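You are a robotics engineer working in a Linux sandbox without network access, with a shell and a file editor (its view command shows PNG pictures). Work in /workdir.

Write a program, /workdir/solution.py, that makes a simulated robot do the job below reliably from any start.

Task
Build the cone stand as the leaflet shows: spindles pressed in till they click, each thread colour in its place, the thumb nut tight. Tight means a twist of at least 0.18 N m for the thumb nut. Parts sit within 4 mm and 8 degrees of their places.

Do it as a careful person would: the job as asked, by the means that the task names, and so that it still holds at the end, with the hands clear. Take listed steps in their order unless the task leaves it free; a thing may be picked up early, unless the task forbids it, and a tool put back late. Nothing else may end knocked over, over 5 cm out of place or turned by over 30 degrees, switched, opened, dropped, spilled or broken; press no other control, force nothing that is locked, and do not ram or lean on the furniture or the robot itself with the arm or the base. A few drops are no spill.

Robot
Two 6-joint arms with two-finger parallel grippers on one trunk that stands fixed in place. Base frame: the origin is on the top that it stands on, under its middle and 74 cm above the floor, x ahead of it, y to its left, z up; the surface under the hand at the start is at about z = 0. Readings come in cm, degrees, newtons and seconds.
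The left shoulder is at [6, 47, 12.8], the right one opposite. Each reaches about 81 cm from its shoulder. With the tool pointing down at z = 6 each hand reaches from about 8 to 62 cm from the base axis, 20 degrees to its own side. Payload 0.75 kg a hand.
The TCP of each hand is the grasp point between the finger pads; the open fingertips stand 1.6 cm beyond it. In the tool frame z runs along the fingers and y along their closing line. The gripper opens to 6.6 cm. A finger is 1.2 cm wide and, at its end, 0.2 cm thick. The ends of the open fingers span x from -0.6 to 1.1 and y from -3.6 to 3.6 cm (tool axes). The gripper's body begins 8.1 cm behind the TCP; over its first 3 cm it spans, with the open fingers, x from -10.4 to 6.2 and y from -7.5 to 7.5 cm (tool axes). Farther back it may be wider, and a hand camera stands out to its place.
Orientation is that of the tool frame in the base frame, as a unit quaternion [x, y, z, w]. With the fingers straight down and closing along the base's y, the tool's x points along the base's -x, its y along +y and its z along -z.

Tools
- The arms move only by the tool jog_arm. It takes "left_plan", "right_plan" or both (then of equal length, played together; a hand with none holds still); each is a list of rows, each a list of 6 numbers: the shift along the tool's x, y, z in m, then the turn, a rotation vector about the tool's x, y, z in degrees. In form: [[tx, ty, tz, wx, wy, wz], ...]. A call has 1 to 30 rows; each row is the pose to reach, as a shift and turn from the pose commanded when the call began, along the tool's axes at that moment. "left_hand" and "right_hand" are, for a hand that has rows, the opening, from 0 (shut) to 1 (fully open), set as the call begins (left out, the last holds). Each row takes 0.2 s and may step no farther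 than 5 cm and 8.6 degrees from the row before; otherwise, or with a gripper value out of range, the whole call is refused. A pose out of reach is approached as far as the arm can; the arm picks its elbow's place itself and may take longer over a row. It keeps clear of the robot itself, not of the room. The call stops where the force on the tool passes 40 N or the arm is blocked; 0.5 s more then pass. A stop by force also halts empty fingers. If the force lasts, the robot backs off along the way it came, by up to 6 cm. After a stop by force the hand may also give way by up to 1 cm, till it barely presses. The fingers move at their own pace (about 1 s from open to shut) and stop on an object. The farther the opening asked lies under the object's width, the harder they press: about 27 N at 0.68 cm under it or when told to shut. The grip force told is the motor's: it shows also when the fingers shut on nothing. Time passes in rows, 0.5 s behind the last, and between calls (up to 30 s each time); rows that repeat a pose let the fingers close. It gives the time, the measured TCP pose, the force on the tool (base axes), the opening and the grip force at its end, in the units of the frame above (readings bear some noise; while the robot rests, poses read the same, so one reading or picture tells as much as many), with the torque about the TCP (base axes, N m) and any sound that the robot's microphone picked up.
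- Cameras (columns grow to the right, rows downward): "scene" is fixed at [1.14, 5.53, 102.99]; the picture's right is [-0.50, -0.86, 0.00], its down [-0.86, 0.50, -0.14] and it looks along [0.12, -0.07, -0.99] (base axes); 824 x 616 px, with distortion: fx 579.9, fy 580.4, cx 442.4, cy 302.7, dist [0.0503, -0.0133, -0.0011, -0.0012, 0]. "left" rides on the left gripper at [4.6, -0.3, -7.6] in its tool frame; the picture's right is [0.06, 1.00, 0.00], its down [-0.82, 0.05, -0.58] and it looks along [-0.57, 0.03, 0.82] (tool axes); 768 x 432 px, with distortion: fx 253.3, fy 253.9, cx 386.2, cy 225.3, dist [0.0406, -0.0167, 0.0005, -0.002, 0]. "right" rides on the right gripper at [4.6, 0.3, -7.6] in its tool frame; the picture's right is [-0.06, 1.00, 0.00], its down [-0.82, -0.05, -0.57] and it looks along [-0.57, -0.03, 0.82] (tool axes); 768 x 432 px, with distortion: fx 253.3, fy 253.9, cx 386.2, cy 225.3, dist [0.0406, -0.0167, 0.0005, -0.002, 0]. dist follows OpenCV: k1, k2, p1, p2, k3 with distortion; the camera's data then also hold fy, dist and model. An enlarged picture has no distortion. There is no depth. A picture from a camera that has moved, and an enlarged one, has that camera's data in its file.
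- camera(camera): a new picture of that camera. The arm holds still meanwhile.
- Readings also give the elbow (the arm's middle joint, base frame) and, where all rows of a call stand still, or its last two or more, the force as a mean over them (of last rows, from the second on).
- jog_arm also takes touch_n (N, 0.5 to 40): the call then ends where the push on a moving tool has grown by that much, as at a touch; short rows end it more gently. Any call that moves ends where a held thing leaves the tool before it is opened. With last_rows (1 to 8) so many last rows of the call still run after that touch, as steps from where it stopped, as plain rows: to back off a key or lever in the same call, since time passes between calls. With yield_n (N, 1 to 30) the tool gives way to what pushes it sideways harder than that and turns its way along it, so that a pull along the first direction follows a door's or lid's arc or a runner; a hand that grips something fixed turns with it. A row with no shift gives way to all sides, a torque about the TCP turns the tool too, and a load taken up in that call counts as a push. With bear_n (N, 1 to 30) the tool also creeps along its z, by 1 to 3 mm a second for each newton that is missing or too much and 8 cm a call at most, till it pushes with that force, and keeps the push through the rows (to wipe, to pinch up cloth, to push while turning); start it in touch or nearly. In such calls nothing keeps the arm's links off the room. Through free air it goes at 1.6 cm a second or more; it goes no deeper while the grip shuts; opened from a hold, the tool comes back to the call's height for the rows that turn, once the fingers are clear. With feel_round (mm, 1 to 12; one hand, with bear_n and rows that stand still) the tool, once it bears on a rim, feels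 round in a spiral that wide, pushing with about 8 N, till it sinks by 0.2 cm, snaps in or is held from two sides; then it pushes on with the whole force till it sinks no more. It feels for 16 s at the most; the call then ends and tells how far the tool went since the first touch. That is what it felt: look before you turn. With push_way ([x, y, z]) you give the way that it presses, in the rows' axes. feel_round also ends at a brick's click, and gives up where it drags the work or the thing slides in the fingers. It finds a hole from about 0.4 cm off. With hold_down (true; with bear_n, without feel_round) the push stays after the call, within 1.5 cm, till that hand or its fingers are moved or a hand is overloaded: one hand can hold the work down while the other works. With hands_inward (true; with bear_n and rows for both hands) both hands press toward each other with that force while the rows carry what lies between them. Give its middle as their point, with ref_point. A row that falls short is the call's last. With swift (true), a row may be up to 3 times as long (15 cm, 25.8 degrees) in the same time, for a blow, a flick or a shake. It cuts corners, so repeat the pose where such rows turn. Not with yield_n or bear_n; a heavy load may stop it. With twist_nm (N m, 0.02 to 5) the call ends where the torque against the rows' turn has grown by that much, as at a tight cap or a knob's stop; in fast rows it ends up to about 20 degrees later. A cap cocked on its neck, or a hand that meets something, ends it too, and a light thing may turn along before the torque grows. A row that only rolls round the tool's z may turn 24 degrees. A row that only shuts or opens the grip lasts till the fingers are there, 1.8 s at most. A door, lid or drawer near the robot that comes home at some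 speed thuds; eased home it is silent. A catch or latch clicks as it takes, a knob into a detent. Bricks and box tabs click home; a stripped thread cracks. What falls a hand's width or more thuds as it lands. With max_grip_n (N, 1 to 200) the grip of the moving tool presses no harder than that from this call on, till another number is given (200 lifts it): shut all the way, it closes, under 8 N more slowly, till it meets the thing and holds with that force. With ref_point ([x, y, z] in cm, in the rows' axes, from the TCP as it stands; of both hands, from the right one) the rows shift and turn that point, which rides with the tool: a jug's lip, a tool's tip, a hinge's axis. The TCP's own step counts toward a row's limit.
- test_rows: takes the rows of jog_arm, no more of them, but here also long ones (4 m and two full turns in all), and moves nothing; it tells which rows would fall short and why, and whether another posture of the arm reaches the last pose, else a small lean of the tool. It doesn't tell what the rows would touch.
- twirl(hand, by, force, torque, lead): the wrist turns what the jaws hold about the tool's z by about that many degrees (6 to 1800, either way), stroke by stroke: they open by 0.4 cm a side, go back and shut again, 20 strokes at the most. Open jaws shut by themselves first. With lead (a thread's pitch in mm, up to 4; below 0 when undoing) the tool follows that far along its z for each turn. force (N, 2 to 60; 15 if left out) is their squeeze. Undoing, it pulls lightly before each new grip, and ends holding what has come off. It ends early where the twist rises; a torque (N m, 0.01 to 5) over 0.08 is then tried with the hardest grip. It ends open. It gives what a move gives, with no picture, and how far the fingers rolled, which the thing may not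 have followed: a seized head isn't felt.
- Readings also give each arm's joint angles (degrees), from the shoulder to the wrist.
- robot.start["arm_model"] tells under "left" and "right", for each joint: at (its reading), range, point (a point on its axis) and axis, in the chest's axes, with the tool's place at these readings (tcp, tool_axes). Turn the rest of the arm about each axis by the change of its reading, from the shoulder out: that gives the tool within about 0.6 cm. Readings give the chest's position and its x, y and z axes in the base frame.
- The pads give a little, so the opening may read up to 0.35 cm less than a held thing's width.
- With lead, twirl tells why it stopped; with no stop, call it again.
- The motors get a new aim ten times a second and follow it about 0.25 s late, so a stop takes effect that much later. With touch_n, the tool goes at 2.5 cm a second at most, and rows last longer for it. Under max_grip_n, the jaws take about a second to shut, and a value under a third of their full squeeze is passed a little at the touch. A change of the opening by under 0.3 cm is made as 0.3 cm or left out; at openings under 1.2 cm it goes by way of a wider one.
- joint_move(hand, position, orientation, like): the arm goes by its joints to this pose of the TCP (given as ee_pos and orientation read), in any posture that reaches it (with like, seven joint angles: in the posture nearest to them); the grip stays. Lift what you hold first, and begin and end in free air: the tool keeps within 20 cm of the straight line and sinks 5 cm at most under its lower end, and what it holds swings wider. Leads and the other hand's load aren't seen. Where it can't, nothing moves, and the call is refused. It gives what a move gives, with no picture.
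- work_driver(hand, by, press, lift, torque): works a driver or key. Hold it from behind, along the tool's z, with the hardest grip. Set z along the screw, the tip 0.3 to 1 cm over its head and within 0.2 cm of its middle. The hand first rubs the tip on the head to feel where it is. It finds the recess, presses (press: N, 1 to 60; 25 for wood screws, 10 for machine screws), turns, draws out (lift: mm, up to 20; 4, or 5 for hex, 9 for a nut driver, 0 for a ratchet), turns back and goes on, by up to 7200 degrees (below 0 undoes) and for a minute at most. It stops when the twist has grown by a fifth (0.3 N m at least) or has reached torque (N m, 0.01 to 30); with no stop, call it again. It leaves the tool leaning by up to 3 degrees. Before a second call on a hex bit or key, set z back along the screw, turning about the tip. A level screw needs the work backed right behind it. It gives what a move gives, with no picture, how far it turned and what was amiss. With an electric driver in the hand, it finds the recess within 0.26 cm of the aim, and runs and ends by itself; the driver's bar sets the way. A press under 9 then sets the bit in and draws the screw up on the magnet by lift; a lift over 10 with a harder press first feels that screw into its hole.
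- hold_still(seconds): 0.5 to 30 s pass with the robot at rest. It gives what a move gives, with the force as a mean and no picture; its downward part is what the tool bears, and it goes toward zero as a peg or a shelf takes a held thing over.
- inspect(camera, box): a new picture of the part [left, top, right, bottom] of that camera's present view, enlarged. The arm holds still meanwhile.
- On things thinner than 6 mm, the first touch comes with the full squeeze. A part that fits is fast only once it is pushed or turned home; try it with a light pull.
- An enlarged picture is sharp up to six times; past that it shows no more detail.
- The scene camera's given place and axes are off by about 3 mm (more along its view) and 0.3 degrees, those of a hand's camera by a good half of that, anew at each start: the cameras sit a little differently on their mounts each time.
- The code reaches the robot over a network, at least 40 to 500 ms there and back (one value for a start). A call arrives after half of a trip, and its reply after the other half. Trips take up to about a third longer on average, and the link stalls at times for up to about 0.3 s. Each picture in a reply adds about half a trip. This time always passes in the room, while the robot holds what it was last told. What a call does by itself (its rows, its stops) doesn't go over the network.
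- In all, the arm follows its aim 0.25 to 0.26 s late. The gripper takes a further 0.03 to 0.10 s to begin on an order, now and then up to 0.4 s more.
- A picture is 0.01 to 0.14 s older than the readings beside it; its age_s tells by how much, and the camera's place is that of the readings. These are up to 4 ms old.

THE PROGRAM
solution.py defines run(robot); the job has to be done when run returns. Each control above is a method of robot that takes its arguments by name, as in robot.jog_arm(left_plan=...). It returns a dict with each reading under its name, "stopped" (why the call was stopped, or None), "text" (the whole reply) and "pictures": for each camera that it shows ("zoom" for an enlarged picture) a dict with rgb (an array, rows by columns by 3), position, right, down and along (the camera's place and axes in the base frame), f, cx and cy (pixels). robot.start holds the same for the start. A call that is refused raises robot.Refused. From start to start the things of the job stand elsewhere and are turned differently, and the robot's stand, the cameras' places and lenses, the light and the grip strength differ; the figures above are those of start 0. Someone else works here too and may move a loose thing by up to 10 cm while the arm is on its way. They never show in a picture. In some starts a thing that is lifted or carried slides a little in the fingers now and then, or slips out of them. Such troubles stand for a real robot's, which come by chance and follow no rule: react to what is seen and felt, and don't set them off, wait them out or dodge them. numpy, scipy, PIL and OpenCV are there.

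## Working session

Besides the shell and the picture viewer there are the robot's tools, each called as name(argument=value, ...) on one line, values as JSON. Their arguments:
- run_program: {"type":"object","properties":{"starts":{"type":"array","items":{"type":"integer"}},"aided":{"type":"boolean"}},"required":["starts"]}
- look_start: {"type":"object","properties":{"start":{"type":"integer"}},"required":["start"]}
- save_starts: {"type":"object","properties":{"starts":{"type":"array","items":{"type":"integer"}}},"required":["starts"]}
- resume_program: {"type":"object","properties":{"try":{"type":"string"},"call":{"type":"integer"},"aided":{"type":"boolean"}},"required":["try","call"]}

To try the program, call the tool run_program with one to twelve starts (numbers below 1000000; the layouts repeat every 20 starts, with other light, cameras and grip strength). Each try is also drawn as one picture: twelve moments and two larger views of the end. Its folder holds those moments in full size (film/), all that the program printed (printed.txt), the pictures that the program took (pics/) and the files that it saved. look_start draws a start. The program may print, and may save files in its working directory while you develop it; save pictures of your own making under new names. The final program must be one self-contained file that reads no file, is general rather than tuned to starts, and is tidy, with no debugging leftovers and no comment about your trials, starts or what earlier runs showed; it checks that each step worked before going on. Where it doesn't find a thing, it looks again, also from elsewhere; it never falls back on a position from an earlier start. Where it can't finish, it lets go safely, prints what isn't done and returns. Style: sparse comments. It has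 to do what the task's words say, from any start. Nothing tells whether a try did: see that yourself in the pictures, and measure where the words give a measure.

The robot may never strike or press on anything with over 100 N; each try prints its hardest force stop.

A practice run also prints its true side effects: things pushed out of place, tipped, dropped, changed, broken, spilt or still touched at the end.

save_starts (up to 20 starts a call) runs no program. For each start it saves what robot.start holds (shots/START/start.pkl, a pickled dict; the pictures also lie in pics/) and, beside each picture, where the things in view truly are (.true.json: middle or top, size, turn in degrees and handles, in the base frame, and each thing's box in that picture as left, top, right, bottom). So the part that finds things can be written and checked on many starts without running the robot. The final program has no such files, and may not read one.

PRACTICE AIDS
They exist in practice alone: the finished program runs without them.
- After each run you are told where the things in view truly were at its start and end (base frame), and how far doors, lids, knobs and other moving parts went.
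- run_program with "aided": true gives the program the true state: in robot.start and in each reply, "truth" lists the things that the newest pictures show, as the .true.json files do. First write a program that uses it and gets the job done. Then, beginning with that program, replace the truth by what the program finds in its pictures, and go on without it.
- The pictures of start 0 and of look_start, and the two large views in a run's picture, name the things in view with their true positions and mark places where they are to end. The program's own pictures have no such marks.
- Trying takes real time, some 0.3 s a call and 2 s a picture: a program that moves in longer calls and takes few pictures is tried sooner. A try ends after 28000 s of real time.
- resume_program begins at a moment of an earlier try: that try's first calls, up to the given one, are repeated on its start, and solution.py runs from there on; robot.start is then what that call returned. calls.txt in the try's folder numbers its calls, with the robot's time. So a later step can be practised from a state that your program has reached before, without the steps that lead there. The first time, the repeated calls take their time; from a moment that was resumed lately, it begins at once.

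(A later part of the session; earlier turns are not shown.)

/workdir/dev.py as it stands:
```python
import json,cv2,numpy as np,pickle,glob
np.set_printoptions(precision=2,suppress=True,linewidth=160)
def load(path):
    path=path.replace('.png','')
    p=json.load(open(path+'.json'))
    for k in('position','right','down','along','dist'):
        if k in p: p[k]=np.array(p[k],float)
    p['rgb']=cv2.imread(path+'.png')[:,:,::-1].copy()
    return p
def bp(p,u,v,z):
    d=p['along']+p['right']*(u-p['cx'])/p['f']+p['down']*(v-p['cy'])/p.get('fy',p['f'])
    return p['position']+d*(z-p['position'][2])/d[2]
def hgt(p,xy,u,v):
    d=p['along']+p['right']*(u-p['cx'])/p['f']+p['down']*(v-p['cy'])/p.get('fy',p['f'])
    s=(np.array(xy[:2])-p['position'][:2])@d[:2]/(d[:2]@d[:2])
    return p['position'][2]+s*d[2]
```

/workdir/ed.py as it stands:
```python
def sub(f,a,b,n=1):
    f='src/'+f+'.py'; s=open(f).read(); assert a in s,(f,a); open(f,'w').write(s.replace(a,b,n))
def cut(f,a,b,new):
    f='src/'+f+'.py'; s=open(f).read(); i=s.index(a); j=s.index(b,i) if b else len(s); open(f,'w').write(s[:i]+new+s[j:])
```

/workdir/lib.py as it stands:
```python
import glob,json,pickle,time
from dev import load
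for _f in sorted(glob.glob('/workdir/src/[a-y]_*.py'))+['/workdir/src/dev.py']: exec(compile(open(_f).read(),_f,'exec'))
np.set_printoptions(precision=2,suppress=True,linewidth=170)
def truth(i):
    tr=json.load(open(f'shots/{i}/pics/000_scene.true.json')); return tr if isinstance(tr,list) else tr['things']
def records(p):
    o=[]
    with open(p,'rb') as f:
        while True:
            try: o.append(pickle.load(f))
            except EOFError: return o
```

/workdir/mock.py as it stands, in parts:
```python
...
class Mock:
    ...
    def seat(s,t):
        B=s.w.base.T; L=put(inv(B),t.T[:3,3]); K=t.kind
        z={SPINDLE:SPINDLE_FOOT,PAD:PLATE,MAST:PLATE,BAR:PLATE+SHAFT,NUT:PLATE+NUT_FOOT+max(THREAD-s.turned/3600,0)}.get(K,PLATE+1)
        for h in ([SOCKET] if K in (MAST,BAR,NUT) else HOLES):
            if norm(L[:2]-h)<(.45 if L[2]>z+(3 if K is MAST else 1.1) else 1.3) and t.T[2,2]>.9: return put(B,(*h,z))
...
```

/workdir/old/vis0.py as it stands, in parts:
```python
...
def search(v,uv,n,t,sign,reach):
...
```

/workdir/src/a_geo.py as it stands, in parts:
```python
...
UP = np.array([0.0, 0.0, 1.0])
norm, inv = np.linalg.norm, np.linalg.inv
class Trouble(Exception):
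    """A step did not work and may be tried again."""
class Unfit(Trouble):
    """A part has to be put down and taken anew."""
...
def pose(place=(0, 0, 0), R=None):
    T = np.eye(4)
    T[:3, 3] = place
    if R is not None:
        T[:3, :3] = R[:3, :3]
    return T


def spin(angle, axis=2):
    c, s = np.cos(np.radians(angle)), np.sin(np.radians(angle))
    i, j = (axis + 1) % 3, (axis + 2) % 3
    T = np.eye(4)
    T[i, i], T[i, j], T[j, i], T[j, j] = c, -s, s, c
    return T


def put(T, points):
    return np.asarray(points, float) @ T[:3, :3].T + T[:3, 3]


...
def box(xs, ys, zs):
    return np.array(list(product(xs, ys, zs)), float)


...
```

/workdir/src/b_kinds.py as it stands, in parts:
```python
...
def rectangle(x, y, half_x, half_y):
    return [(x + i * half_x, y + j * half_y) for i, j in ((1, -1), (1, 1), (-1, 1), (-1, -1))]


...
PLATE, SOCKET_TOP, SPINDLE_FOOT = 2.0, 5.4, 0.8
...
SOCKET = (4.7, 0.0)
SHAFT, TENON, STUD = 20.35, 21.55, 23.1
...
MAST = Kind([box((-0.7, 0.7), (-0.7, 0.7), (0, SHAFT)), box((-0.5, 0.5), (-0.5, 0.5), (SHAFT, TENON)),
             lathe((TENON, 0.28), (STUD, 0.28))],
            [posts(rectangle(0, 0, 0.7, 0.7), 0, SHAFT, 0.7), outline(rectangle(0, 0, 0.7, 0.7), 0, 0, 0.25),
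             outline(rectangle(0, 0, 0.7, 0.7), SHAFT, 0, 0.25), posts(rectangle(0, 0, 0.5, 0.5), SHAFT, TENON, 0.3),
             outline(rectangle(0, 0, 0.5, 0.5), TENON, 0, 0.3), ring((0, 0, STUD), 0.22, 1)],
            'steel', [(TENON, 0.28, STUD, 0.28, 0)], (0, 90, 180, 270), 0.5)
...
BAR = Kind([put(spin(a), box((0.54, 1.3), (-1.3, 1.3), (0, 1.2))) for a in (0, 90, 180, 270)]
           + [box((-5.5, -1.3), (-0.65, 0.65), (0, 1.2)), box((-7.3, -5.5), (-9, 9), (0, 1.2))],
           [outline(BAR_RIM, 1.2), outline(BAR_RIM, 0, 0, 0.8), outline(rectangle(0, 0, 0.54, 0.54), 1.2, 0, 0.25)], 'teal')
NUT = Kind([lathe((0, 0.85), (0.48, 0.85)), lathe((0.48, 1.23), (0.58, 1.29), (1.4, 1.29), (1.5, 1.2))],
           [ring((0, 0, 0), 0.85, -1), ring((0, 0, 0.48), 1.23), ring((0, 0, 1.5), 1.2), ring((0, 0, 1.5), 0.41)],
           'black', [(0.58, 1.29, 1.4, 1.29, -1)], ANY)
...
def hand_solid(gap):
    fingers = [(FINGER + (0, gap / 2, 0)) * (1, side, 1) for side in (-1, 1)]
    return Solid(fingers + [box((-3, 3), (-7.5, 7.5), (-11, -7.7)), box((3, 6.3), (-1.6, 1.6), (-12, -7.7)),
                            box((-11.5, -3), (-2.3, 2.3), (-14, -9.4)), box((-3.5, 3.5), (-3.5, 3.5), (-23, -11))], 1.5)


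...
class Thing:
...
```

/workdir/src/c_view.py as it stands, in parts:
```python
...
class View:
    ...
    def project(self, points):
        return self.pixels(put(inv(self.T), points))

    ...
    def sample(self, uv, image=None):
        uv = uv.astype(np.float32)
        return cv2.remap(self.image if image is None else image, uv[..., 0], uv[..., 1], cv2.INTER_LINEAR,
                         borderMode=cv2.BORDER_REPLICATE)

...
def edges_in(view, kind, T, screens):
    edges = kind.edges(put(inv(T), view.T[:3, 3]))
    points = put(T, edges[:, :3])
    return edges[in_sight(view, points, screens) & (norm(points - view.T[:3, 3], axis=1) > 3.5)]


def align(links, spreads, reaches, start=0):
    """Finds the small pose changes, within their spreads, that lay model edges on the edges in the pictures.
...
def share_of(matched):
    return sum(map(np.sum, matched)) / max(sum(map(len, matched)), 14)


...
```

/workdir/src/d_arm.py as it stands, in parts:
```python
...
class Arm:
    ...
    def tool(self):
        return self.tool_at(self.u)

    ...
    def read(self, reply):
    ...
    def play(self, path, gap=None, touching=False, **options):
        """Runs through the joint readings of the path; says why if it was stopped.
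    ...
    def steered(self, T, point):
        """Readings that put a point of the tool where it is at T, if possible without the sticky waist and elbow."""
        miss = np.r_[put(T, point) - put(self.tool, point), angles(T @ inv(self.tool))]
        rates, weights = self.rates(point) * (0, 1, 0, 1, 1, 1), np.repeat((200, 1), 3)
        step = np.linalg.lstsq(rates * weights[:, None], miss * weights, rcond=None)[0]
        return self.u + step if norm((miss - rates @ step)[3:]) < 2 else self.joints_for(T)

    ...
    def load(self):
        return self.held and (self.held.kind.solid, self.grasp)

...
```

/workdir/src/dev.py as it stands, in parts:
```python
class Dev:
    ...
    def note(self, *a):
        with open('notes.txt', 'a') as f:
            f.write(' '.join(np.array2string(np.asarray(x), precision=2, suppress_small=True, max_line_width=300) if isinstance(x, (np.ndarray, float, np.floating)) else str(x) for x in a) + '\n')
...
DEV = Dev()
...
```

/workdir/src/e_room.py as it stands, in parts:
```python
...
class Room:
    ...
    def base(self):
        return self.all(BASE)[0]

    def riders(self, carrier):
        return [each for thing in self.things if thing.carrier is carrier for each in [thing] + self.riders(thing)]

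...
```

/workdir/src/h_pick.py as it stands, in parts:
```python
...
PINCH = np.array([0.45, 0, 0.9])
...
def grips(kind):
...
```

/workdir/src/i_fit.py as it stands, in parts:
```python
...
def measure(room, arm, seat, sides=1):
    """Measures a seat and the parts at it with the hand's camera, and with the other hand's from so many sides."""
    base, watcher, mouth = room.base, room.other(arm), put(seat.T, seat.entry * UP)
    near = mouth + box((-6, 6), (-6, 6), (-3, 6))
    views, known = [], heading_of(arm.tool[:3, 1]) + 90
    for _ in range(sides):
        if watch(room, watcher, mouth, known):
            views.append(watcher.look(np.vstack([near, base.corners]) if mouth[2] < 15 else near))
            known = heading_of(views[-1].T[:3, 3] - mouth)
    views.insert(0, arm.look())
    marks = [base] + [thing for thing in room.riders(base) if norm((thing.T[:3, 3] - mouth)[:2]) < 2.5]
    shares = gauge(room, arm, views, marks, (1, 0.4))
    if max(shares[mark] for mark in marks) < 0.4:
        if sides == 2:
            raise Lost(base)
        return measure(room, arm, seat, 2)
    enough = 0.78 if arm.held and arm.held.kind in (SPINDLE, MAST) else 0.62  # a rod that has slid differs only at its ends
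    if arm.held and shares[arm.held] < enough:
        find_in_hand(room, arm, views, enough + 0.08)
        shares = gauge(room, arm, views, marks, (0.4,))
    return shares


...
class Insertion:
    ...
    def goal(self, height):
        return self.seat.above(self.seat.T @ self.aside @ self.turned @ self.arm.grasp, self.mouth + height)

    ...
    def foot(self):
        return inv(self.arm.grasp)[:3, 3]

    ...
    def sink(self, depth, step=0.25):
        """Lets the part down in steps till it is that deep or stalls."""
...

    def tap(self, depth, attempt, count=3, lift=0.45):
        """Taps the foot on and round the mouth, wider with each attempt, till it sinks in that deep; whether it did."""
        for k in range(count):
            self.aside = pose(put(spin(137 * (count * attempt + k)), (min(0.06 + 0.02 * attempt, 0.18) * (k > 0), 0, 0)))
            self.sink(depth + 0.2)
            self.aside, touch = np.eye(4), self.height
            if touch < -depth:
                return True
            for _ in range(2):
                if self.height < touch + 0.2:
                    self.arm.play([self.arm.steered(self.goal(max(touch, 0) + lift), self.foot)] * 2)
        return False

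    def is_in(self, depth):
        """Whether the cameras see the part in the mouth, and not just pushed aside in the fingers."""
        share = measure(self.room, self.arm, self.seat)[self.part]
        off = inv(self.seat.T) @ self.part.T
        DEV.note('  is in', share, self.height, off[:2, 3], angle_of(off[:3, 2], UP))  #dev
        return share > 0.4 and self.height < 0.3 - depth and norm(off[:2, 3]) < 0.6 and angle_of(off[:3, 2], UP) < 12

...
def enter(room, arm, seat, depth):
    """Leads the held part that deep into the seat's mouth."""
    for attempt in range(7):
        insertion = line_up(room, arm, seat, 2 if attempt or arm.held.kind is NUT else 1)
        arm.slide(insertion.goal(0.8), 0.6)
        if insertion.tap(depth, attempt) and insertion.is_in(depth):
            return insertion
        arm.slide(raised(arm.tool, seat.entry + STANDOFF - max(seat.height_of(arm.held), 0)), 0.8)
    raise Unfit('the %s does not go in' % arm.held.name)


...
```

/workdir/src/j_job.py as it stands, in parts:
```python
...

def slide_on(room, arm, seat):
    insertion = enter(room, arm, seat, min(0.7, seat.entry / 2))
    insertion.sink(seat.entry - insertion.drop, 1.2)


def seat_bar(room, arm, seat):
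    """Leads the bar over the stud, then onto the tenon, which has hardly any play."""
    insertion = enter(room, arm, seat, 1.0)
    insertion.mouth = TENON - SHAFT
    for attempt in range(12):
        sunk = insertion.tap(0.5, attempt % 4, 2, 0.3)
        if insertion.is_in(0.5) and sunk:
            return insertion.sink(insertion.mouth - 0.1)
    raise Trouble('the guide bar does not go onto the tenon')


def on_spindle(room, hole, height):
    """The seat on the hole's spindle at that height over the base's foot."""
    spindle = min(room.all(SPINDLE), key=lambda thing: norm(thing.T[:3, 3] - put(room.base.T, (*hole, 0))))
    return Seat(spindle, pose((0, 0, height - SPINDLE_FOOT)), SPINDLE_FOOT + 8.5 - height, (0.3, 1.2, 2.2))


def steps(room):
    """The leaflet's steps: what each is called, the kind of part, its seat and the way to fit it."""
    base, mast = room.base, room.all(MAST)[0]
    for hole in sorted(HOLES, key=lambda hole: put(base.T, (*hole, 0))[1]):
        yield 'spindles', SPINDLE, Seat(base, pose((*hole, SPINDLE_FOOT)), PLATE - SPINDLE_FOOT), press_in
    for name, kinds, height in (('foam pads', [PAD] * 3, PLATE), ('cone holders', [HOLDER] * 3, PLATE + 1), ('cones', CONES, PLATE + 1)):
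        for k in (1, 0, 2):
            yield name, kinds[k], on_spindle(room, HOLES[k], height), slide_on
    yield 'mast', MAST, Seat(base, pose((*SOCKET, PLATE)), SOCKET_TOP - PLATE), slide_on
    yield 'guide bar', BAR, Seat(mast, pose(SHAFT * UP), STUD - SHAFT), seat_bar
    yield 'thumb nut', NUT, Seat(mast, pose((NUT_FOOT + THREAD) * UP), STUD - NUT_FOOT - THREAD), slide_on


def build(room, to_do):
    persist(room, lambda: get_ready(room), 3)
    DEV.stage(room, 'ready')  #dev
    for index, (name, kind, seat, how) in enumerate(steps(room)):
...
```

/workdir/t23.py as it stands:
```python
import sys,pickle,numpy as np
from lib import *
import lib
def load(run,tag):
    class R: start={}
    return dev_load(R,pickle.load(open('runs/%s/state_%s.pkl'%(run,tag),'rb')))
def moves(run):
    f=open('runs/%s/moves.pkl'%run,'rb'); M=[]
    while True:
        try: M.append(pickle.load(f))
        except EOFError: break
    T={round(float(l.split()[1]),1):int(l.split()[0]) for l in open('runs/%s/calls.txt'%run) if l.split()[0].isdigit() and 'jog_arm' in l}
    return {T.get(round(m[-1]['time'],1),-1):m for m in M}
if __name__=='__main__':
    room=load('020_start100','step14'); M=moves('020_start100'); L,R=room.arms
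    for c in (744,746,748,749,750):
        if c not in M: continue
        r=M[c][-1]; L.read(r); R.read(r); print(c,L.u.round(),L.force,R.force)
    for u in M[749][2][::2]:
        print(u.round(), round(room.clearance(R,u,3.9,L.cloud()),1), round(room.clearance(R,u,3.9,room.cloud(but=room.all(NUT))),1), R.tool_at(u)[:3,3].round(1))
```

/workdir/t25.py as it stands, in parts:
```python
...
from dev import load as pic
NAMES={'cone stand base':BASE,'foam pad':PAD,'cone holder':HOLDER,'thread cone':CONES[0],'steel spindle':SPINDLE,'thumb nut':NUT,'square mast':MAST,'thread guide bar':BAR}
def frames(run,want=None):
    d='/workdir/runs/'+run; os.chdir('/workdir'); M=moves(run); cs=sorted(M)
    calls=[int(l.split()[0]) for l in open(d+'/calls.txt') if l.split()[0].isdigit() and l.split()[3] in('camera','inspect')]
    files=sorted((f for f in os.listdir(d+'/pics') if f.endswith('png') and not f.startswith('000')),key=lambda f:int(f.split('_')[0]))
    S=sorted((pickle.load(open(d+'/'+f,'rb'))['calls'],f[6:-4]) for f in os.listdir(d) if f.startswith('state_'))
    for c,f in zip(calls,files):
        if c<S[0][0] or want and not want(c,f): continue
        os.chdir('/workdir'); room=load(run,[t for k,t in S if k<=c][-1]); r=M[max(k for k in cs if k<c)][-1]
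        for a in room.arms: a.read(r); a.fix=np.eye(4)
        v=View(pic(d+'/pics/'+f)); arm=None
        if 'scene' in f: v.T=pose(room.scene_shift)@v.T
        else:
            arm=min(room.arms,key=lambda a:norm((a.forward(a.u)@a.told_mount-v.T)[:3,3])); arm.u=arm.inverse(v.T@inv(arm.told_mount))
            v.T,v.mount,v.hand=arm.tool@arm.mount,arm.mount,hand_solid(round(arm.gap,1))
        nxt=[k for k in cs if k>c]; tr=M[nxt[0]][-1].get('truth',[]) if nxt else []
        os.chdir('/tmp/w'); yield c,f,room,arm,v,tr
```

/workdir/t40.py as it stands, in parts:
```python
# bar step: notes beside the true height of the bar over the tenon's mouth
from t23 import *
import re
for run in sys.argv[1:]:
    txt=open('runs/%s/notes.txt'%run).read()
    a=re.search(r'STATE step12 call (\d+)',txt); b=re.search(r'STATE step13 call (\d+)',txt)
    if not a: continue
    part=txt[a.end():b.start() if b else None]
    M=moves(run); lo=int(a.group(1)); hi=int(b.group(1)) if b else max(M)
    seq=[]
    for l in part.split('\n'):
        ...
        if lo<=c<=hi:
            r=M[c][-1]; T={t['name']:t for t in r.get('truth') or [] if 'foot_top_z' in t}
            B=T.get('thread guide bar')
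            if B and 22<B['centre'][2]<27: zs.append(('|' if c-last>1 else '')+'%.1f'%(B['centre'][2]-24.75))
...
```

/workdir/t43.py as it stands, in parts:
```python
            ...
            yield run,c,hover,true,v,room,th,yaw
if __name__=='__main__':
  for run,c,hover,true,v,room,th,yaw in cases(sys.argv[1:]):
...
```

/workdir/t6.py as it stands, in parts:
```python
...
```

```bash
cd /workdir; cat > t48.py <<'EOF'
# own-camera pictures with the bar on the stud
from t25 import *
data=[]
for run in sys.argv[2:]:
    os.chdir('/workdir'); M=moves(run); cs=sorted(M); o=[]
    txt=open('runs/%s/notes.txt'%run).read(); a=re.search(r'STATE step12 call (\d+)',txt); b=re.search(r'STATE step13 call (\d+)',txt)
    if not a: continue
    lo,hi=int(a.group(1)),int(b.group(1)) if b else max(cs)
    def near(c):
        for k in sorted(cs,key=lambda k:abs(k-c))[:4]:
            T={t['name']:t for t in M[k][-1].get('truth') or [] if 'foot_top_z' in t}
            if 'thread guide bar' in T and 'square mast' in T and 'cone stand base' in T: return T
    def want(c,f):
        T=near(c); return lo<c<hi and 'scene' not in f and 'zoom' not in f and T and 23.3<T['thread guide bar']['centre'][2]<25.6
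    for c,f,room,arm,v,tr in frames(run,want):
        if not 1<arm.gap<2.9: continue
        best=0,None
        for g in grips(BAR):
            if g.centred or abs(g.width-1.3)<.01:
                if abs(g.width-arm.gap)>.5 or abs((arm.tool@inv(g.T))[2,2])<.985: continue
                B=arm.tool@inv(g.T); P=arm.tool@pose(PINCH)
                for dx in (0,-.5,.5):
                  for dz in (0,-.5,.5):
                    B=P@pose((dx,0,dz))@inv(P)@arm.tool@inv(g.T)
                    e=edges_in(v,BAR,B,[]); D,m=align([(v,e,lambda D:inv(v.T)@P@D[0]@inv(P)@B)],[(0.25,0.1,0.25,0.4,3,0.4)],(0.6,0.35,0.2,0.1))
                    if share_of(m)>best[0]: best=share_of(m),P@D[0]@inv(P)@B
        if best[0]<.5: o.append('%d?'%c); continue
        T=near(c); B,S,P=T['thread guide bar'],T['square mast'],T['cone stand base']
        hole=np.array(B['centre'])+put(spin(B['yaw']+90),(3.0,0,0)); foot=np.array(P['centre'])+put(spin(P['yaw']+90),(4.7,0,0)); foot[2]=2.6; top=foot+(np.array(S['centre'])-foot)*2
        data.append((run,c,best[1],v.rgb,v.T,v.f,v.centre,v.distortion,v.mount,arm.gap,B['centre'][2]-24.75,put(spin(-B['yaw']-90),top-hole)[:2],best[0])); o.append(str(c))
    print(run,*o,flush=True)
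pickle.dump(data,open('/tmp/'+sys.argv[1],'wb'))
EOF
(timeout 560 python3 t48.py ba.pkl 024_start220 024_start224 024_start227 024_start228 024_start230 024_start237 024_start238 023_start202 023_start205 023_start206 > /tmp/o1 2>&1 & timeout 560 python3 t48.py bb.pkl 024_start232 024_start223 023_start208 023_start209 023_start211 023_start213 023_start215 023_start216 023_start217 023_start218 023_start219 > /tmp/o2 2>&1; wait); cat /tmp/o1 /tmp/o2 | cut -c1-200; python3 t40.py 024_start224 024_start232 024_start230 | cut -c1-700
```

```text
024_start220 510 515 528 548 568 581 598 627
024_start224 521 534 552 573 588 621 757 763
024_start227 546 552
024_start228 513 520
024_start230 592 596
024_start237 730 737
024_start238 531 539
023_start202 146 151
023_start205 125 132
023_start206 80 87
024_start232 595 608 629 645 667 688 708 730 744 763 782 803 872 882 899 907
024_start223 744 759
023_start208
023_start209 80 91
023_start211 111 119
023_start213 105 111
023_start215 94 101
023_start216 100 107
023_start217 135 142
023_start218 79 87 89
023_start219 88 98
024_start224 280 calls 
  plan guide bar left 4.9 4.8 tilt 50. at [0.  0.  1.2] [-26.04  36.95  89.16 
  LINED s-1.4 I(0.88 -1.15) s0.35 s0.35 I(0.99 0.67) s0.29 s0.3 I(0.99 0.56) s0.22 s0.23 I(0.98 0.49) s0.18 s0.18 I(0.99 0.68) s0.71 s0.94 I(0.99 1.06) s0.98 s0.1 I(0.98 0.51) s0.41 s0.59 I(0.99 0.96) s1.27 s1.66 I(0.98 2.46) s1.78 s1.77 I(1. 1.79) s1.77 s1.77 I(1. 2.53) s1.76 s1.71 I(0.98 2.26) s1.75 s1.74 I(0.98 1.77) 
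  TROUBLE Trouble('the guide bar does not go onto the tenon') call 725 
  LINED s0.15 s0.15 s-1.31 I(0.86 -1.37) s-0.85 I(0.94 -1.03) s-1.05
   true 2.1 1.9 1.9 1.6 1.2 1.1 1.1 0.1 0.1 |0.1 0.1 0.1 0.1 0.1 0.1 0.1 0.1 0.1 0.1 0.4 |0.1 0.1 0.1 0.1 0.1 0.6 0.6 0.6 0.2 0.1 0.1 0.1 0.1 0.1 0.1 0.4 |0.4 0.4 0.2 0.1 0.1 -0.1 -0.1 -0.1 0.1 0.4 0.4 0.4 0.1 0.1 0.1 0.1 0.1 0.1 0.4 |0.2 0.2 0.1 -0.1 -0.1 0.1 0.1 0.1 0.1 0.1 -0.1 0.1 0.4 |0.4 0.4 0.6 0.6 0.9 0.9 0.9 0.9 0.9 0.9 0.9 |0.9 0.9 0.9 0.9 1.4 1.4 1.4 1.2 1.1 1.1 0.9 0.6 0.2 0.1 0.1 0.1 0.1 0.2 |0.2 0.2 0.2 0.1 0.2 0.4 0.4 0.4 0.4 0.4 0.6 |1.1 1.1 1.1 1.1 1.8 1.6 1.6 1.6 1.6 1.6 1.6 1.6 1.6 1.6 2.1 |1.9 1.8 1.6 1
024_start232 346 calls 
  plan guide bar right 5.41 4.8 tilt 50. at [0.  0.  1.2] [  31.61   21.46  1 
  LINED s-1.15 I(0.92 -1.32) s0.21 s0.24 I(0.86 0.68) s0.31 s0.34 I(0.87 0.44) s0.44 s0.42 I(0.9 0.76) s0.43 s0.43 I(0.92 0.81) s0.41 s0.45 I(0.89 0.63) s0.41 s0.45 I(0.94 1.05) s0.38 s0.39 I(0.88 0.99) s0.44 s0.42 I(0.86 1.25) s0.39 s0.41 I(0.86 0.47) s0.48 s0.45 I(0.89 0.65) s0.4 s0.4 I(0.89 0.65) s0.38 s0.4 I(0.98 0.3) 
  TROUBLE Trouble('the guide bar does not go onto the tenon') call 826 
  LINED s0.08 s0.07 s0.07 
  LINED s-1.24 I(1. -1.29) s0.04 s0.06 I(0.98 0.57) s-0.02 s0.02 I(0.98 0.28) s-0.97 I(0.99 -1.11) s-1.11
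   true 2.1 2.1 1.9 1.6 1.2 0.9 0.1 0.1 0.1 0.1 0.1 |0.1 0.1 0.1 0.1 0.1 0.1 0.1 0.1 0.1 0.1 0.4 |0.6 0.4 0.4 0.1 0.1 0.1 0.1 0.1 0.8 0.6 0.6 0.1 0.1 0.1 0.1 0.1 0.1 0.1 0.1 |0.1 0.1 0.1 0.1 0.4 0.4 0.4 0.2 0.1 0.1 0.1 0.1 0.1 0.4 |0.4 0.4 0.4 0.1 0.1 0.1 0.1 0.1 0.1 0.8 0.4 0.4 0.2 0.1 0.1 0.1 0.1 0.1 0.1 0.4 |0.4 0.4 0.4 0.2 0.1 0.1 0.1 0.1 0.1 0.6 0.2 0.2 0.1 0.1 -0.1 -0.1 0.1 0.1 0.1 |0.2 0.2 0.1 0.1 -0.1 -0.1 -0.1 -0.1 -0.1 0.1 0.1 0.1 -0.1 -0.1 -0.1 -0.1 0.1 0.6 |0.6 0.8 0.4 0.1 0.1 0.1 0.1 0.1 0.2 0.6 0.6 0.6 0.4 0.
024_start230 97 calls 
  plan guide bar left 6.88 4.8 tilt 50. at [0.  0.  1.2] [-22.48  31.17 101.3 
  LINED s-0.27 s0.07 s-0.27 
  LINED s0.32 s0.34 s0.35 
  LINED s-1.17 I(0.98 -1.5) s-0.85 I(0.9 -1.54) s-1.54
   true 2.1 2.1 2.1 1.6 1.6 1.6 1.9 1.9 1.9 2.1 1.6 1.6 1.6 1.9 1.9 1.9 1.9 1.6 1.6 1.6 1.6 1.6 1.9 1.9 1.4 1.4 1.4 1.4 1.4 1.4 1.4 1.4 1.4 1.4 1.4 1.9 1.9 1.8 1.6 1.4 1.4 1.2 0.9 0.1 0.1 0.1 0.1 |0.1 -0.9 |-0.9 -1.2 -1.2
```

```bash
cd /workdir; cat > t49.py <<'EOF'
from lib import *
import sys,os
os.chdir('/tmp/w')
def cases():
    for n in ('ba.pkl','bb.pkl'):
        for run,c,B,rgb,T,f,ce,di,mount,gap,h,d,sh in pickle.load(open('/tmp/'+n,'rb')):
            v=View(dict(rgb=rgb,right=T[:3,0],down=T[:3,1],along=T[:3,2],position=T[:3,3],f=f[0],fy=f[1],cx=ce[0],cy=ce[1],dist=di)); v.mount=mount; v.hand=hand_solid(round(gap,1))
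            yield run,c,B,v,h,d
if __name__=='__main__':
    ims=[]
    for run,c,B,v,h,d in cases():
        s=np.linspace(-1.5,1.5,120); g=put(B,box(s,s,(1.2,))).reshape(120,120,3)
        im=v.sample(v.project(g),v.rgb.astype(np.float32))[:,:,::-1]; im=np.clip(im*1.4,0,255).astype(np.uint8).copy()
        cv2.rectangle(im,(38,38),(81,81),(0,0,255),1); e=put(inv(B),v.T[:3,3])-(0,0,1.2)
        cv2.putText(im,'%s %d %.1f'%(run[-3:],c,h),(1,10),0,.38,(0,255,255)); cv2.putText(im,'%.0f y%.1f'%(np.degrees(np.arctan2(e[0],e[2])),d[1]),(1,116),0,.38,(0,255,255)); ims.append(im)
    while len(ims)%11: ims.append(0*im)
    cv2.imwrite('/tmp/a.png',np.vstack([np.hstack(ims[i:i+11]) for i in range(0,len(ims),11)]))
EOF
python3 t49.py
```

```text
(no output)
```

View /tmp/a.png

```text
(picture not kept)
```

```bash
cd /workdir; cat > t50.py <<'EOF'
from t49 import *
def stud_offset(view, T):
    ys = np.arange(-0.6, 0.61, 0.02)
    spots = view.project(put(T, box(np.arange(-0.45, 0.46, 0.05), ys, (1.2,)))).reshape(-1, len(ys), 2)
    rim = view.project(put(T, box((-0.4, 0, 0.4), (-0.85, -0.75, 0.75, 0.85), (1.2,))))
    red = np.log(view.sample(spots)[..., 0] + 8) - np.log(np.median(view.sample(rim[None])[..., 0]) + 8)
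    light = np.clip(red, -0.3, 0.3).mean(0)
    sums = np.convolve(light, np.hanning(33)[1:-1] ** 0.5, 'valid'); sums /= (np.hanning(33)[1:-1] ** 0.5).sum()
    return ys[15:-15][sums.argmax()], sums.max(), sums.max() - sums.min()
o=[]
for run,c,B,v,h,d in cases():
    y,top,con=stud_offset(v,B)
    if h>-.5: o.append('%s %3d h%.1f true %5.2f | %5.2f top %5.2f con %.2f'%(run[-3:],c,h,d[1],y,top,con))
for i in range(0,len(o),2): print('    '.join(o[i:i+2]))
EOF
python3 t50.py; diff -q src old/src_024
```

```text
220 510 h-0.1 true -0.07 |  0.10 top  0.21 con 0.42    220 528 h-0.1 true  0.09 |  0.06 top  0.21 con 0.37
220 548 h-0.2 true -0.02 |  0.06 top  0.14 con 0.32    220 568 h-0.1 true  0.24 | -0.06 top  0.10 con 0.31
220 581 h0.4 true  0.30 |  0.30 top  0.07 con 0.36    220 598 h0.4 true  0.29 |  0.24 top  0.14 con 0.43
220 627 h-0.1 true  0.89 |  0.30 top -0.28 con 0.02    224 521 h0.1 true -0.12 | -0.16 top -0.01 con 0.27
224 534 h0.1 true -0.17 | -0.28 top -0.10 con 0.20    224 552 h0.4 true -0.27 | -0.26 top -0.07 con 0.23
224 573 h0.2 true -0.27 | -0.30 top -0.10 con 0.20    224 588 h0.4 true -0.32 | -0.30 top -0.29 con 0.01
224 621 h0.2 true -0.22 | -0.22 top  0.07 con 0.36    224 757 h-0.4 true  0.00 | -0.06 top -0.08 con 0.18
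227 546 h-0.2 true  0.12 |  0.10 top  0.22 con 0.41    228 513 h0.1 true  0.10 |  0.02 top  0.16 con 0.33
230 592 h0.1 true  0.25 |  0.16 top -0.07 con 0.21    237 730 h-0.1 true -0.03 | -0.02 top  0.15 con 0.30
238 531 h0.4 true -0.05 |  0.16 top -0.08 con 0.20    202 146 h-0.2 true -0.13 |  0.00 top  0.13 con 0.29
205 125 h0.2 true  0.00 |  0.04 top  0.19 con 0.37    206  80 h0.4 true  0.05 |  0.12 top -0.05 con 0.22
232 595 h0.1 true -0.23 | -0.12 top  0.05 con 0.30    232 608 h0.6 true -0.18 | -0.20 top -0.08 con 0.21
232 629 h0.1 true -0.29 | -0.18 top  0.07 con 0.35    232 645 h0.4 true -0.13 | -0.20 top -0.04 con 0.26
232 667 h0.4 true -0.29 | -0.20 top -0.08 con 0.21    232 688 h0.2 true -0.33 | -0.16 top  0.07 con 0.36
232 708 h0.6 true -0.23 |  0.30 top -0.29 con 0.01    232 730 h0.1 true -0.33 |  0.30 top -0.29 con 0.01
232 744 h0.8 true -0.18 |  0.30 top -0.30 con 0.00    232 763 h0.2 true -0.38 |  0.00 top  0.01 con 0.08
232 782 h0.4 true -0.21 | -0.20 top  0.02 con 0.32    232 803 h0.4 true -0.37 | -0.18 top  0.06 con 0.35
232 872 h0.1 true  0.09 |  0.12 top  0.01 con 0.29    232 882 h0.6 true  0.24 |  0.30 top -0.29 con 0.01
232 899 h0.2 true  0.14 |  0.20 top  0.08 con 0.37    223 744 h-0.1 true  0.10 | -0.04 top  0.03 con 0.26
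209  80 h0.1 true  0.00 |  0.04 top  0.09 con 0.31    211 111 h0.1 true -0.13 |  0.08 top  0.15 con 0.13
213 105 h0.2 true  0.00 |  0.06 top  0.12 con 0.33    215  94 h-0.1 true  0.00 |  0.02 top  0.17 con 0.24
216 100 h0.1 true  0.10 | -0.04 top  0.11 con 0.29    217 135 h0.1 true -0.04 |  0.04 top  0.12 con 0.31
218  79 h0.1 true  0.05 |  0.16 top  0.22 con 0.46    219  88 h0.1 true  0.18 |  0.10 top  0.19 con 0.40
Files src/h_pick.py and old/src_024/h_pick.py differ
```

```bash
cd /workdir; python3 t40.py 024_start220 024_start223 024_start227 024_start228 024_start237 024_start238 023_start202 023_start205 023_start206 023_start208 023_start209 023_start211 023_start213 023_start215 023_start216 023_start217 023_start218 023_start219 | grep -v '^   true' | tr -d '\n' | sed -E 's/ +/ /g; s/(02[34]_start)/\n\1/g; s/at \[[^]]*\] \[[-0-9. ]*//g; s/plan guide bar//g' | cut -c1-330
```

```text
024_start220 195 calls  right 6.65 4.8 tilt 28. LINED s-0.87 s-1.68 I(0.86 -1.55) s-0.71 I(0.73 -0.08) s-0.49 s-0.48 I(0.67 0.28) s-0.47 s-0.47 I(0.67 0.27) s-0.38 s-0.38 I(0.9 0.63) s0.59 s1.02 I(0.89 0.84) s0.46 s0.56 I(0.87 0.52) s0.51 s0.88 I(0.89 1.09) s1.12 s-0.08 TROUBLE Lost('the base is not where it was') call 631 TROUB
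024_start223 50 calls  right 6.04 4.8 tilt 50. LINED s-1.28 I(0.95 -1.22) s-0.11 s-1.06 I(0.98 -0.33) s-0.27
024_start227 55 calls  right 11.58 4. tilt 50. s0.38 s0.09  right 5.46 4.8 tilt 28. LINED s-1.54 I(0.86 -1.47) s-1.05 I(0.96 -1.21) s-1.21
024_start228 62 calls  right 10.13 4. tilt 50. s0.49 s0.47  right 7. 4.8 tilt 28. LINED s-1.35 I(0.88 -1.36) s-0.78 I(0.9 -0.49) s-0.79
024_start237 41 calls  left 5.39 4.8 tilt 28. LINED s-1.76 I(0.94 -1.71) s-0.93 I(0.91 -0.86) s-1.09
024_start238 39 calls  right 7.58 4.8 tilt 28. LINED s-1.24 I(0.88 -1.11) s-1.11 I(0.74 -0.38) s-0.41
023_start202 90 calls  right 4.61 3.5 tilt 20.  right 4.93 4.8 tilt 35. s0.45 s0.07  right 6.27 4.8 tilt 28. LINED TROUBLE Unfit('the guide bar cannot be fitted as it is held') call 107 s0.45 s0.42  right 4.71 4.8 tilt 28. LINED s-1.39 I(0.8 -1.41) s-0.88 I(0.84 -0.86) s-1.03
023_start205 68 calls  left 8.53 4.8 tilt 28.  right 1.8 3.5 tilt 20. s0.53 s0.12  right 9.92 4.8 tilt 35. LINED s-1.33 I(0.96 -1.32) s-0.94 I(0.98 -0.61) s-0.74
023_start206 42 calls  right 4.78 4.8 tilt 28. LINED s-1.21 I(0.87 -1.12) s-1.01 I(0.82 -0.7) s-0.86
023_start208 83 calls  right 7.04 4.8 tilt 28. TROUBLE Trouble('no grip suits the guide bar') call 70 TROUBLE Trouble('no grip suits the guide bar') call 80 TROUBLE Trouble('no grip suits the guide bar') call 90 TROUBLE Trouble('no grip suits the guide bar') call 100 TROUBLE Trouble('no grip suits the guide bar') call 110 TROUBL
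023_start209 216 calls  right 6.33 4.8 tilt 28. LINED s-1.39 I(0.8 -1.38) s0.14 s-0.72 I(0.89 -0.48) s-0.87 TROUBLE Lost('the guide bar is not where it was') call 103  right 8.01 4.8 tilt 20. TROUBLE Lost('the guide bar is not where it was') call 128  right 8.01 4.8 tilt 20. TROUBLE Lost('the guide bar is not where it was') call
023_start211 59 calls  right 3.04 4. tilt 10. s0.34 s0.14  right 7.76 4.8 tilt 30. LINED s-1.28 I(0.86 -1.39) s-0.77 I(0.92 -0.69) s-1.12
023_start213 43 calls  right 6.09 4.8 tilt 28.  right 4.29 4.8 tilt 28. LINED s-1.24 I(0.88 -1.28) s-0.86 I(0.75 -0.44) s-0.68
023_start215 40 calls  left 5.51 4.8 tilt 28. LINED s-1.61 I(0.85 -1.65) s-0.91 I(0.92 -1.38) s-1.38
023_start216 46 calls  right 5.25 4.8 tilt 28. LINED s-1.22 I(0.92 -1.32) s-1.07 I(0.91 -0.68) s-0.65
023_start217 59 calls  left 3.14 3.5 tilt 10. s0.32 s0.08  left 6.37 4.8 tilt 20. LINED s-1.34 I(0.85 -1.34) s-0.99 I(0.92 -0.88) s-1.12
023_start218 43 calls  right 6.94 4.8 tilt 28. LINED s-1.44 I(0.89 -1.45) s-1.02 I(0.93 -1.32) s-1.32 I(0.91 -1.25) s-1.25
023_start219 220 calls  right 5.66 4.8 tilt 35. LINED s-1.53 I(0.87 -1.43) s-0.05 s-0.74 I(0.69 -0.5) s-0.86 TROUBLE Lost('the guide bar is not where it was') call 112  right 5.49 4.8 tilt 35. TROUBLE Lost('the guide bar is not where it was') call 137  right 5.49 4.8 tilt 35. TROUBLE Lost('the guide bar is not where it was') cal
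```

```bash
cd /workdir; cat > e1.py <<'EOF'
from ed import *
cut('i_fit',"    def tap(self","    def is_in(",'''    def lift(self, height):
        touch = self.height
        for _ in range(2):
            if self.height < touch + 0.2:
                self.arm.play([self.arm.steered(self.goal(max(touch, 0) + height), self.foot)] * 2)

    def tap(self, depth, attempt):
        """Taps the foot on and round the mouth, wider with each attempt, till it sinks in that deep; whether it did."""
        count, reach = (5, (0.2, 0.4, 0)) if self.part.kind is BAR else (3, min(0.06 + 0.02 * attempt, 0.18))
        for k in range(count):
            self.aside = pose(spin(137 * (count * attempt + k))[:3, 0] * reach * (k > 0))
            self.sink(depth + 0.2)
            self.aside = np.eye(4)
            if self.height < -depth:
                return True
            self.lift(0.45)
        return False

''')
sub('i_fit',"2 if attempt or arm.held.kind is NUT else 1","2 if attempt or arm.held.kind in (BAR, NUT) else 1")
sub('i_fit',"    marks = [base] + [thing for thing in room.riders(base) if norm((thing.T[:3, 3] - mouth)[:2]) < 2.5]",
"    marks = [base] + [thing for thing in room.riders(base) if thing is seat.carrier or norm((thing.T[:3, 3] - mouth)[:2]) < 2.5]")
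cut('j_job',"def slide_on(","def on_spindle(",'''def slide_on(room, arm, seat):
    insertion = enter(room, arm, seat, min(0.7, seat.entry / 2))
    insertion.sink(seat.entry - insertion.drop, 1.2)
    if arm.held.kind is MAST and insertion.height > -2:
        raise Unfit('the mast does not go down into its socket')


def centre_on_stud(arm, mast):
    """Corrects the hand's place across the bar by where the stud shows, light, in the bar's hole."""
    view, bar = arm.look(), arm.held
    across, window = np.arange(-0.6, 0.61, 0.02), np.sin(np.linspace(0, np.pi, 33)[1:-1])
    hole, rim = (np.log(view.sample(view.project(put(bar.T, box(np.arange(-0.45, 0.46, 0.05), ys, (1.2,)))).reshape(-1, len(ys), 2))[..., 0] + 8)
                 for ys in (across, (-0.85, -0.75, 0.75, 0.85)))
    light = np.convolve(np.clip(hole - np.median(rim), -0.3, 0.3).mean(0), window / window.sum(), 'valid')
    error = put(inv(bar.T) @ mast.T, TENON * UP)[1] - across[15 + light.argmax()]
    DEV.note('  stud', across[15 + light.argmax()], 'contrast', np.ptp(light), 'error', error, 'call', DEV.calls)  #dev
    if np.ptp(light) > 0.15:
        view.T = pose(error * bar.T[:3, 1]) @ view.T
        arm.trust(view)


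def seat_bar(room, arm, seat):
    """Leads the bar over the stud, then onto the tenon, which has hardly any play."""
    mast = seat.carrier
    mast.T = room.base.T @ pose((*SOCKET, PLATE))
    insertion = enter(room, arm, seat, 1.0)
    insertion.mouth = TENON - SHAFT
    for step in (0, 0, 1, -1, 0, 2, -2, 1, -1, 0):
        centre_on_stud(arm, mast)
        insertion.aside = pose((0.1 * step, 0, 0))
        insertion.lift(0.3)
        insertion.sink(0.7)
        if insertion.height < -0.5:
            return insertion.sink(insertion.mouth - 0.1)
    raise Trouble('the guide bar does not go onto the tenon')


''')
EOF
python3 e1.py; cat > t50.py <<'EOF'
from t49 import *
import lib
class A:
    def look(s): return s.v
    def trust(s,v): s.e=put(inv(s.held.T),v.T[:3,3])[1]-s.y0
o=[]
for run,c,B,v,h,d in cases():
    if h<-.5: continue
    a=A(); a.v=v; a.held=Thing('b',BAR,B); a.e=None; a.y0=put(inv(B),v.T[:3,3])[1]
    centre_on_stud(a,Thing('m',MAST,B@pose(-TENON*UP)))
    o.append('%s:%s/%.1f'%(run[-3:],'-' if a.e is None else '%.2f'%a.e,d[1]))
print(*o)
EOF
python3 t50.py; sed -n 1,80p mock.py
```

```text
220:-0.10/-0.1 220:-0.06/0.1 220:-0.06/-0.0 220:0.06/0.2 220:-0.30/0.3 220:-0.24/0.3 220:-/0.9 224:0.16/-0.1 224:0.28/-0.2 224:0.26/-0.3 224:0.30/-0.3 224:-/-0.3 224:0.22/-0.2 224:0.06/0.0 227:-0.10/0.1 228:-0.02/0.1 230:-0.16/0.2 237:0.02/-0.0 238:-0.16/-0.1 202:-0.00/-0.1 205:-0.04/0.0 206:-0.12/0.0 232:0.12/-0.2 232:0.20/-0.2 232:0.18/-0.3 232:0.20/-0.1 232:0.20/-0.3 232:0.16/-0.3 232:-/-0.2 232:-/-0.3 232:-/-0.2 232:-/-0.4 232:0.20/-0.2 232:0.18/-0.4 232:-0.12/0.1 232:-/0.2 232:-0.20/0.1 223:0.04/0.1 209:-0.04/0.0 211:-/-0.1 213:-0.06/0.0 215:-0.00/0.0 216:0.04/0.1 217:-0.04/-0.0 218:-0.16/0.0 219:-0.10/0.2
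# rough offline stand-in for the robot: flow checks only.  mock.py START [first step] [drop=N ...]
from t6 import *
import lib
Arm.aim=lambda s,u,slack:s.forward(u)
COL={'white':(215,210,200),'steel':(170,165,160),'black':(35,35,35),'red':(170,40,45),'yellow':(190,160,50),'blue':(45,70,150),'teal':(40,120,115),'wood':(190,140,80),'grey':(115,120,128)}
@lru_cache(None)
def faces(solid):
    o=[]
    for pl in solid.planes:
        pts=solid.corners[((solid.corners@pl[:,:3].T+pl[:,3]).max(1)<.01)]
        for p in np.unique(pl.round(3),axis=0):
            f=pts[abs(pts@p[:3]+p[3])<.03]
            if len(f)>2: o.append((p,f))
    return o
def disc(c,r): return (np.r_[0,0,1,-c[2]-.01],lathe((0,r))+c)
def sq(c,r): return (np.r_[0,0,1,-c[2]-.01],box((-r,r),(-r,r),(0,))+c)
DECAL={BASE:[disc(np.r_[h,PLATE],.55) for h in HOLES]+[sq(np.r_[SOCKET,SOCKET_TOP],.75)],PAD:[disc(UP,.6)],HOLDER:[disc(4.5*UP,.58)],NUT:[disc(1.5*UP,.41)],**{c:[disc(9.6*UP,.9)] for c in CONES}}
class Mock:
    class Refused(Exception): pass
    def __init__(s,st,drops):
        s.w=true_room(st); s.st=pickle.load(open(f'/workdir/shots/{st}/start.pkl','rb')); s.t=0; s.drops=drops; s.picks=0; s.turned=0; s.rng=np.random.default_rng(st)
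        for t in s.w.things:
            if t.kind is LEAFLET: t.T=pose((s.w.mat.middle[0]+20,s.w.mat.middle[1],0))
        s.A={a.name:a for a in s.w.arms}; s.C={}
        for a in s.w.arms: a.gap=6.6; s.C[a.name]=a.tool
        s.start=s.reply(); s.start['pictures']={n:s.pic(n) for n in ('left','right')}
    def reply(s,text='',stopped=None):
        r={'chest position':s.st['chest position'],'time':s.t,'text':text,'stopped':stopped}
        for n,a in s.A.items(): r.update({n+'_ee_pos':a.tool[:3,3],n+'_orientation':Rotation.from_matrix(a.tool[:3,:3]).as_quat(),n+'_finger_gap':a.gap,n+'_contact_force':(0,0,0),n+'_ft_torque':(0,0,0),n+'_grasp_force':0})
        return r
    def pic(s,n,b=None):
        p=dict(s.st['pictures'][n]); H,W=p['rgb'].shape[:2]; T=View(p).T
        if n!='scene': T=s.A[n].tool@s.mount(n)
        f,cx,cy=p['f'],p['cx'],p['cy']
        if b: k=W/(b[2]-b[0]); f,cx,cy=f*k,(cx-b[0])*k,(cy-b[1])*k
        im=np.full((H,W,3),(185,145,95),np.float32); Z=np.full((H,W),1e4,np.float32); X,Y=np.meshgrid((np.arange(W)-cx)/f,(np.arange(H)-cy)/f)
        items=[(faces(t.kind.solid),t.T,(255,255,255) if t.kind is PAD else COL[t.kind.tone]) for t in s.w.things+[s.w.mat]]+[(DECAL[t.kind],t.T,(12,12,12)) for t in s.w.things if t.kind in DECAL]
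        items+=[(faces(FING(round(a.gap,1))),a.tool,(25,25,25)) for a in s.w.arms]
        for fs,M,c in items:
            N=inv(T)@M
            for pl,pts in fs:
                P=put(N,pts); nn=N[:3,:3]@pl[:3]; d=pl[3]-nn@N[:3,3]
                if d<=0 or P[:,2].max()<.5: continue
                if P[:,2].min()<.5:
                    P=np.vstack([p_ for p_ in P if p_[2]>=.5]+[a+(b_-a)*(.5-a[2])/(b_[2]-a[2]) for a in P for b_ in P if a[2]<.5<b_[2]])
                uv=P[:,:2]/P[:,2:]*f+(cx,cy); lo=np.clip(uv.min(0),0,(W,H)).astype(int); hi=np.clip(uv.max(0)+2,0,(W,H)).astype(int)
                if (hi<=lo).any(): continue
                m=np.zeros((hi-lo)[::-1],np.uint8); cv2.fillConvexPoly(m,cv2.convexHull((np.clip(uv-lo,-3e4,3e4)*16).astype(np.int32)),1,8,4); sl=np.s_[lo[1]:hi[1],lo[0]:hi[0]]
                z=-d/np.minimum(nn[0]*X[sl]+nn[1]*Y[sl]+nn[2],-1e-4); m=(m>0)&(z<Z[sl]); Z[sl][m]=z[m]
                im[sl][m]=np.array(c)*(.72+.3*(M[:3,:3]@pl[:3])@unit((.5,.25,.8)))
        return dict(rgb=np.clip(im+s.rng.normal(0,1.5,im.shape),0,255).astype(np.uint8),position=T[:3,3],right=T[:3,0],down=T[:3,1],along=T[:3,2],f=f,cx=cx,cy=cy)
    def hold_still(s,seconds): return s.reply()
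    def mount(s,n): return s.A[n].mount
    def camera(s,camera): return {**s.reply(),'pictures':{camera:s.pic(camera)}}
    def inspect(s,camera,box): return {**s.reply(),'pictures':{'zoom':s.pic(camera,box)}}
    def seat(s,t):
        B=s.w.base.T; L=put(inv(B),t.T[:3,3]); K=t.kind
        z={SPINDLE:SPINDLE_FOOT,PAD:PLATE,MAST:PLATE,BAR:PLATE+SHAFT,NUT:PLATE+NUT_FOOT+max(THREAD-s.turned/3600,0)}.get(K,PLATE+1)
        for h in ([SOCKET] if K in (MAST,BAR,NUT) else HOLES):
            if norm(L[:2]-h)<(.45 if L[2]>z+(3 if K is MAST else 1.1) else 1.3) and t.T[2,2]>.9: return put(B,(*h,z))
    def land(s,t):
        p=s.seat(t)
        if p is not None: t.T=pose(p,spin(heading_of(t.T[:3,0])))
        else: t.T=raised(t.T,MAT-t.corners[:,2].min())
    def jog_arm(s,left_plan=None,right_plan=None,left_hand=None,right_hand=None,twist_nm=None,**k):
        n='left' if left_plan else 'right'; rows=np.array(left_plan or right_plan); hand=left_hand if left_plan else right_hand; a=s.A[n]; s.t+=.2*len(rows)+1; text=''
        D=[nudge(r*(100,100,100,1,1,1)) for r in rows]
        for A,B in zip([np.eye(4)]+D,D):
            if norm(A[:3,3]-B[:3,3])>5 or norm(angles(inv(A)@B))>8.6: raise s.Refused('step')
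        if hand is not None:
            if hand==0 and not a.held:
                P=put(a.tool,PINCH); t=min((t for t in s.w.things if t.kind is not BASE),key=lambda t:t.kind.solid.distance(t.T,P[None])-(t.kind is NUT))
                a.gap=0
                if t.kind.solid.distance(t.T,P[None])<.7:
                    a.held,a.grasp=t,inv(t.T)@a.tool; s.picks+=1; s.moves=0
                    a.gap=min(grips(t.kind),key=lambda g:norm(put(g.T,PINCH)-put(a.grasp,PINCH))).width-.05
            elif hand>0:
                if a.held: s.land(a.held); a.held=None
                a.gap=hand*6.6
        C0=s.C[n]
```

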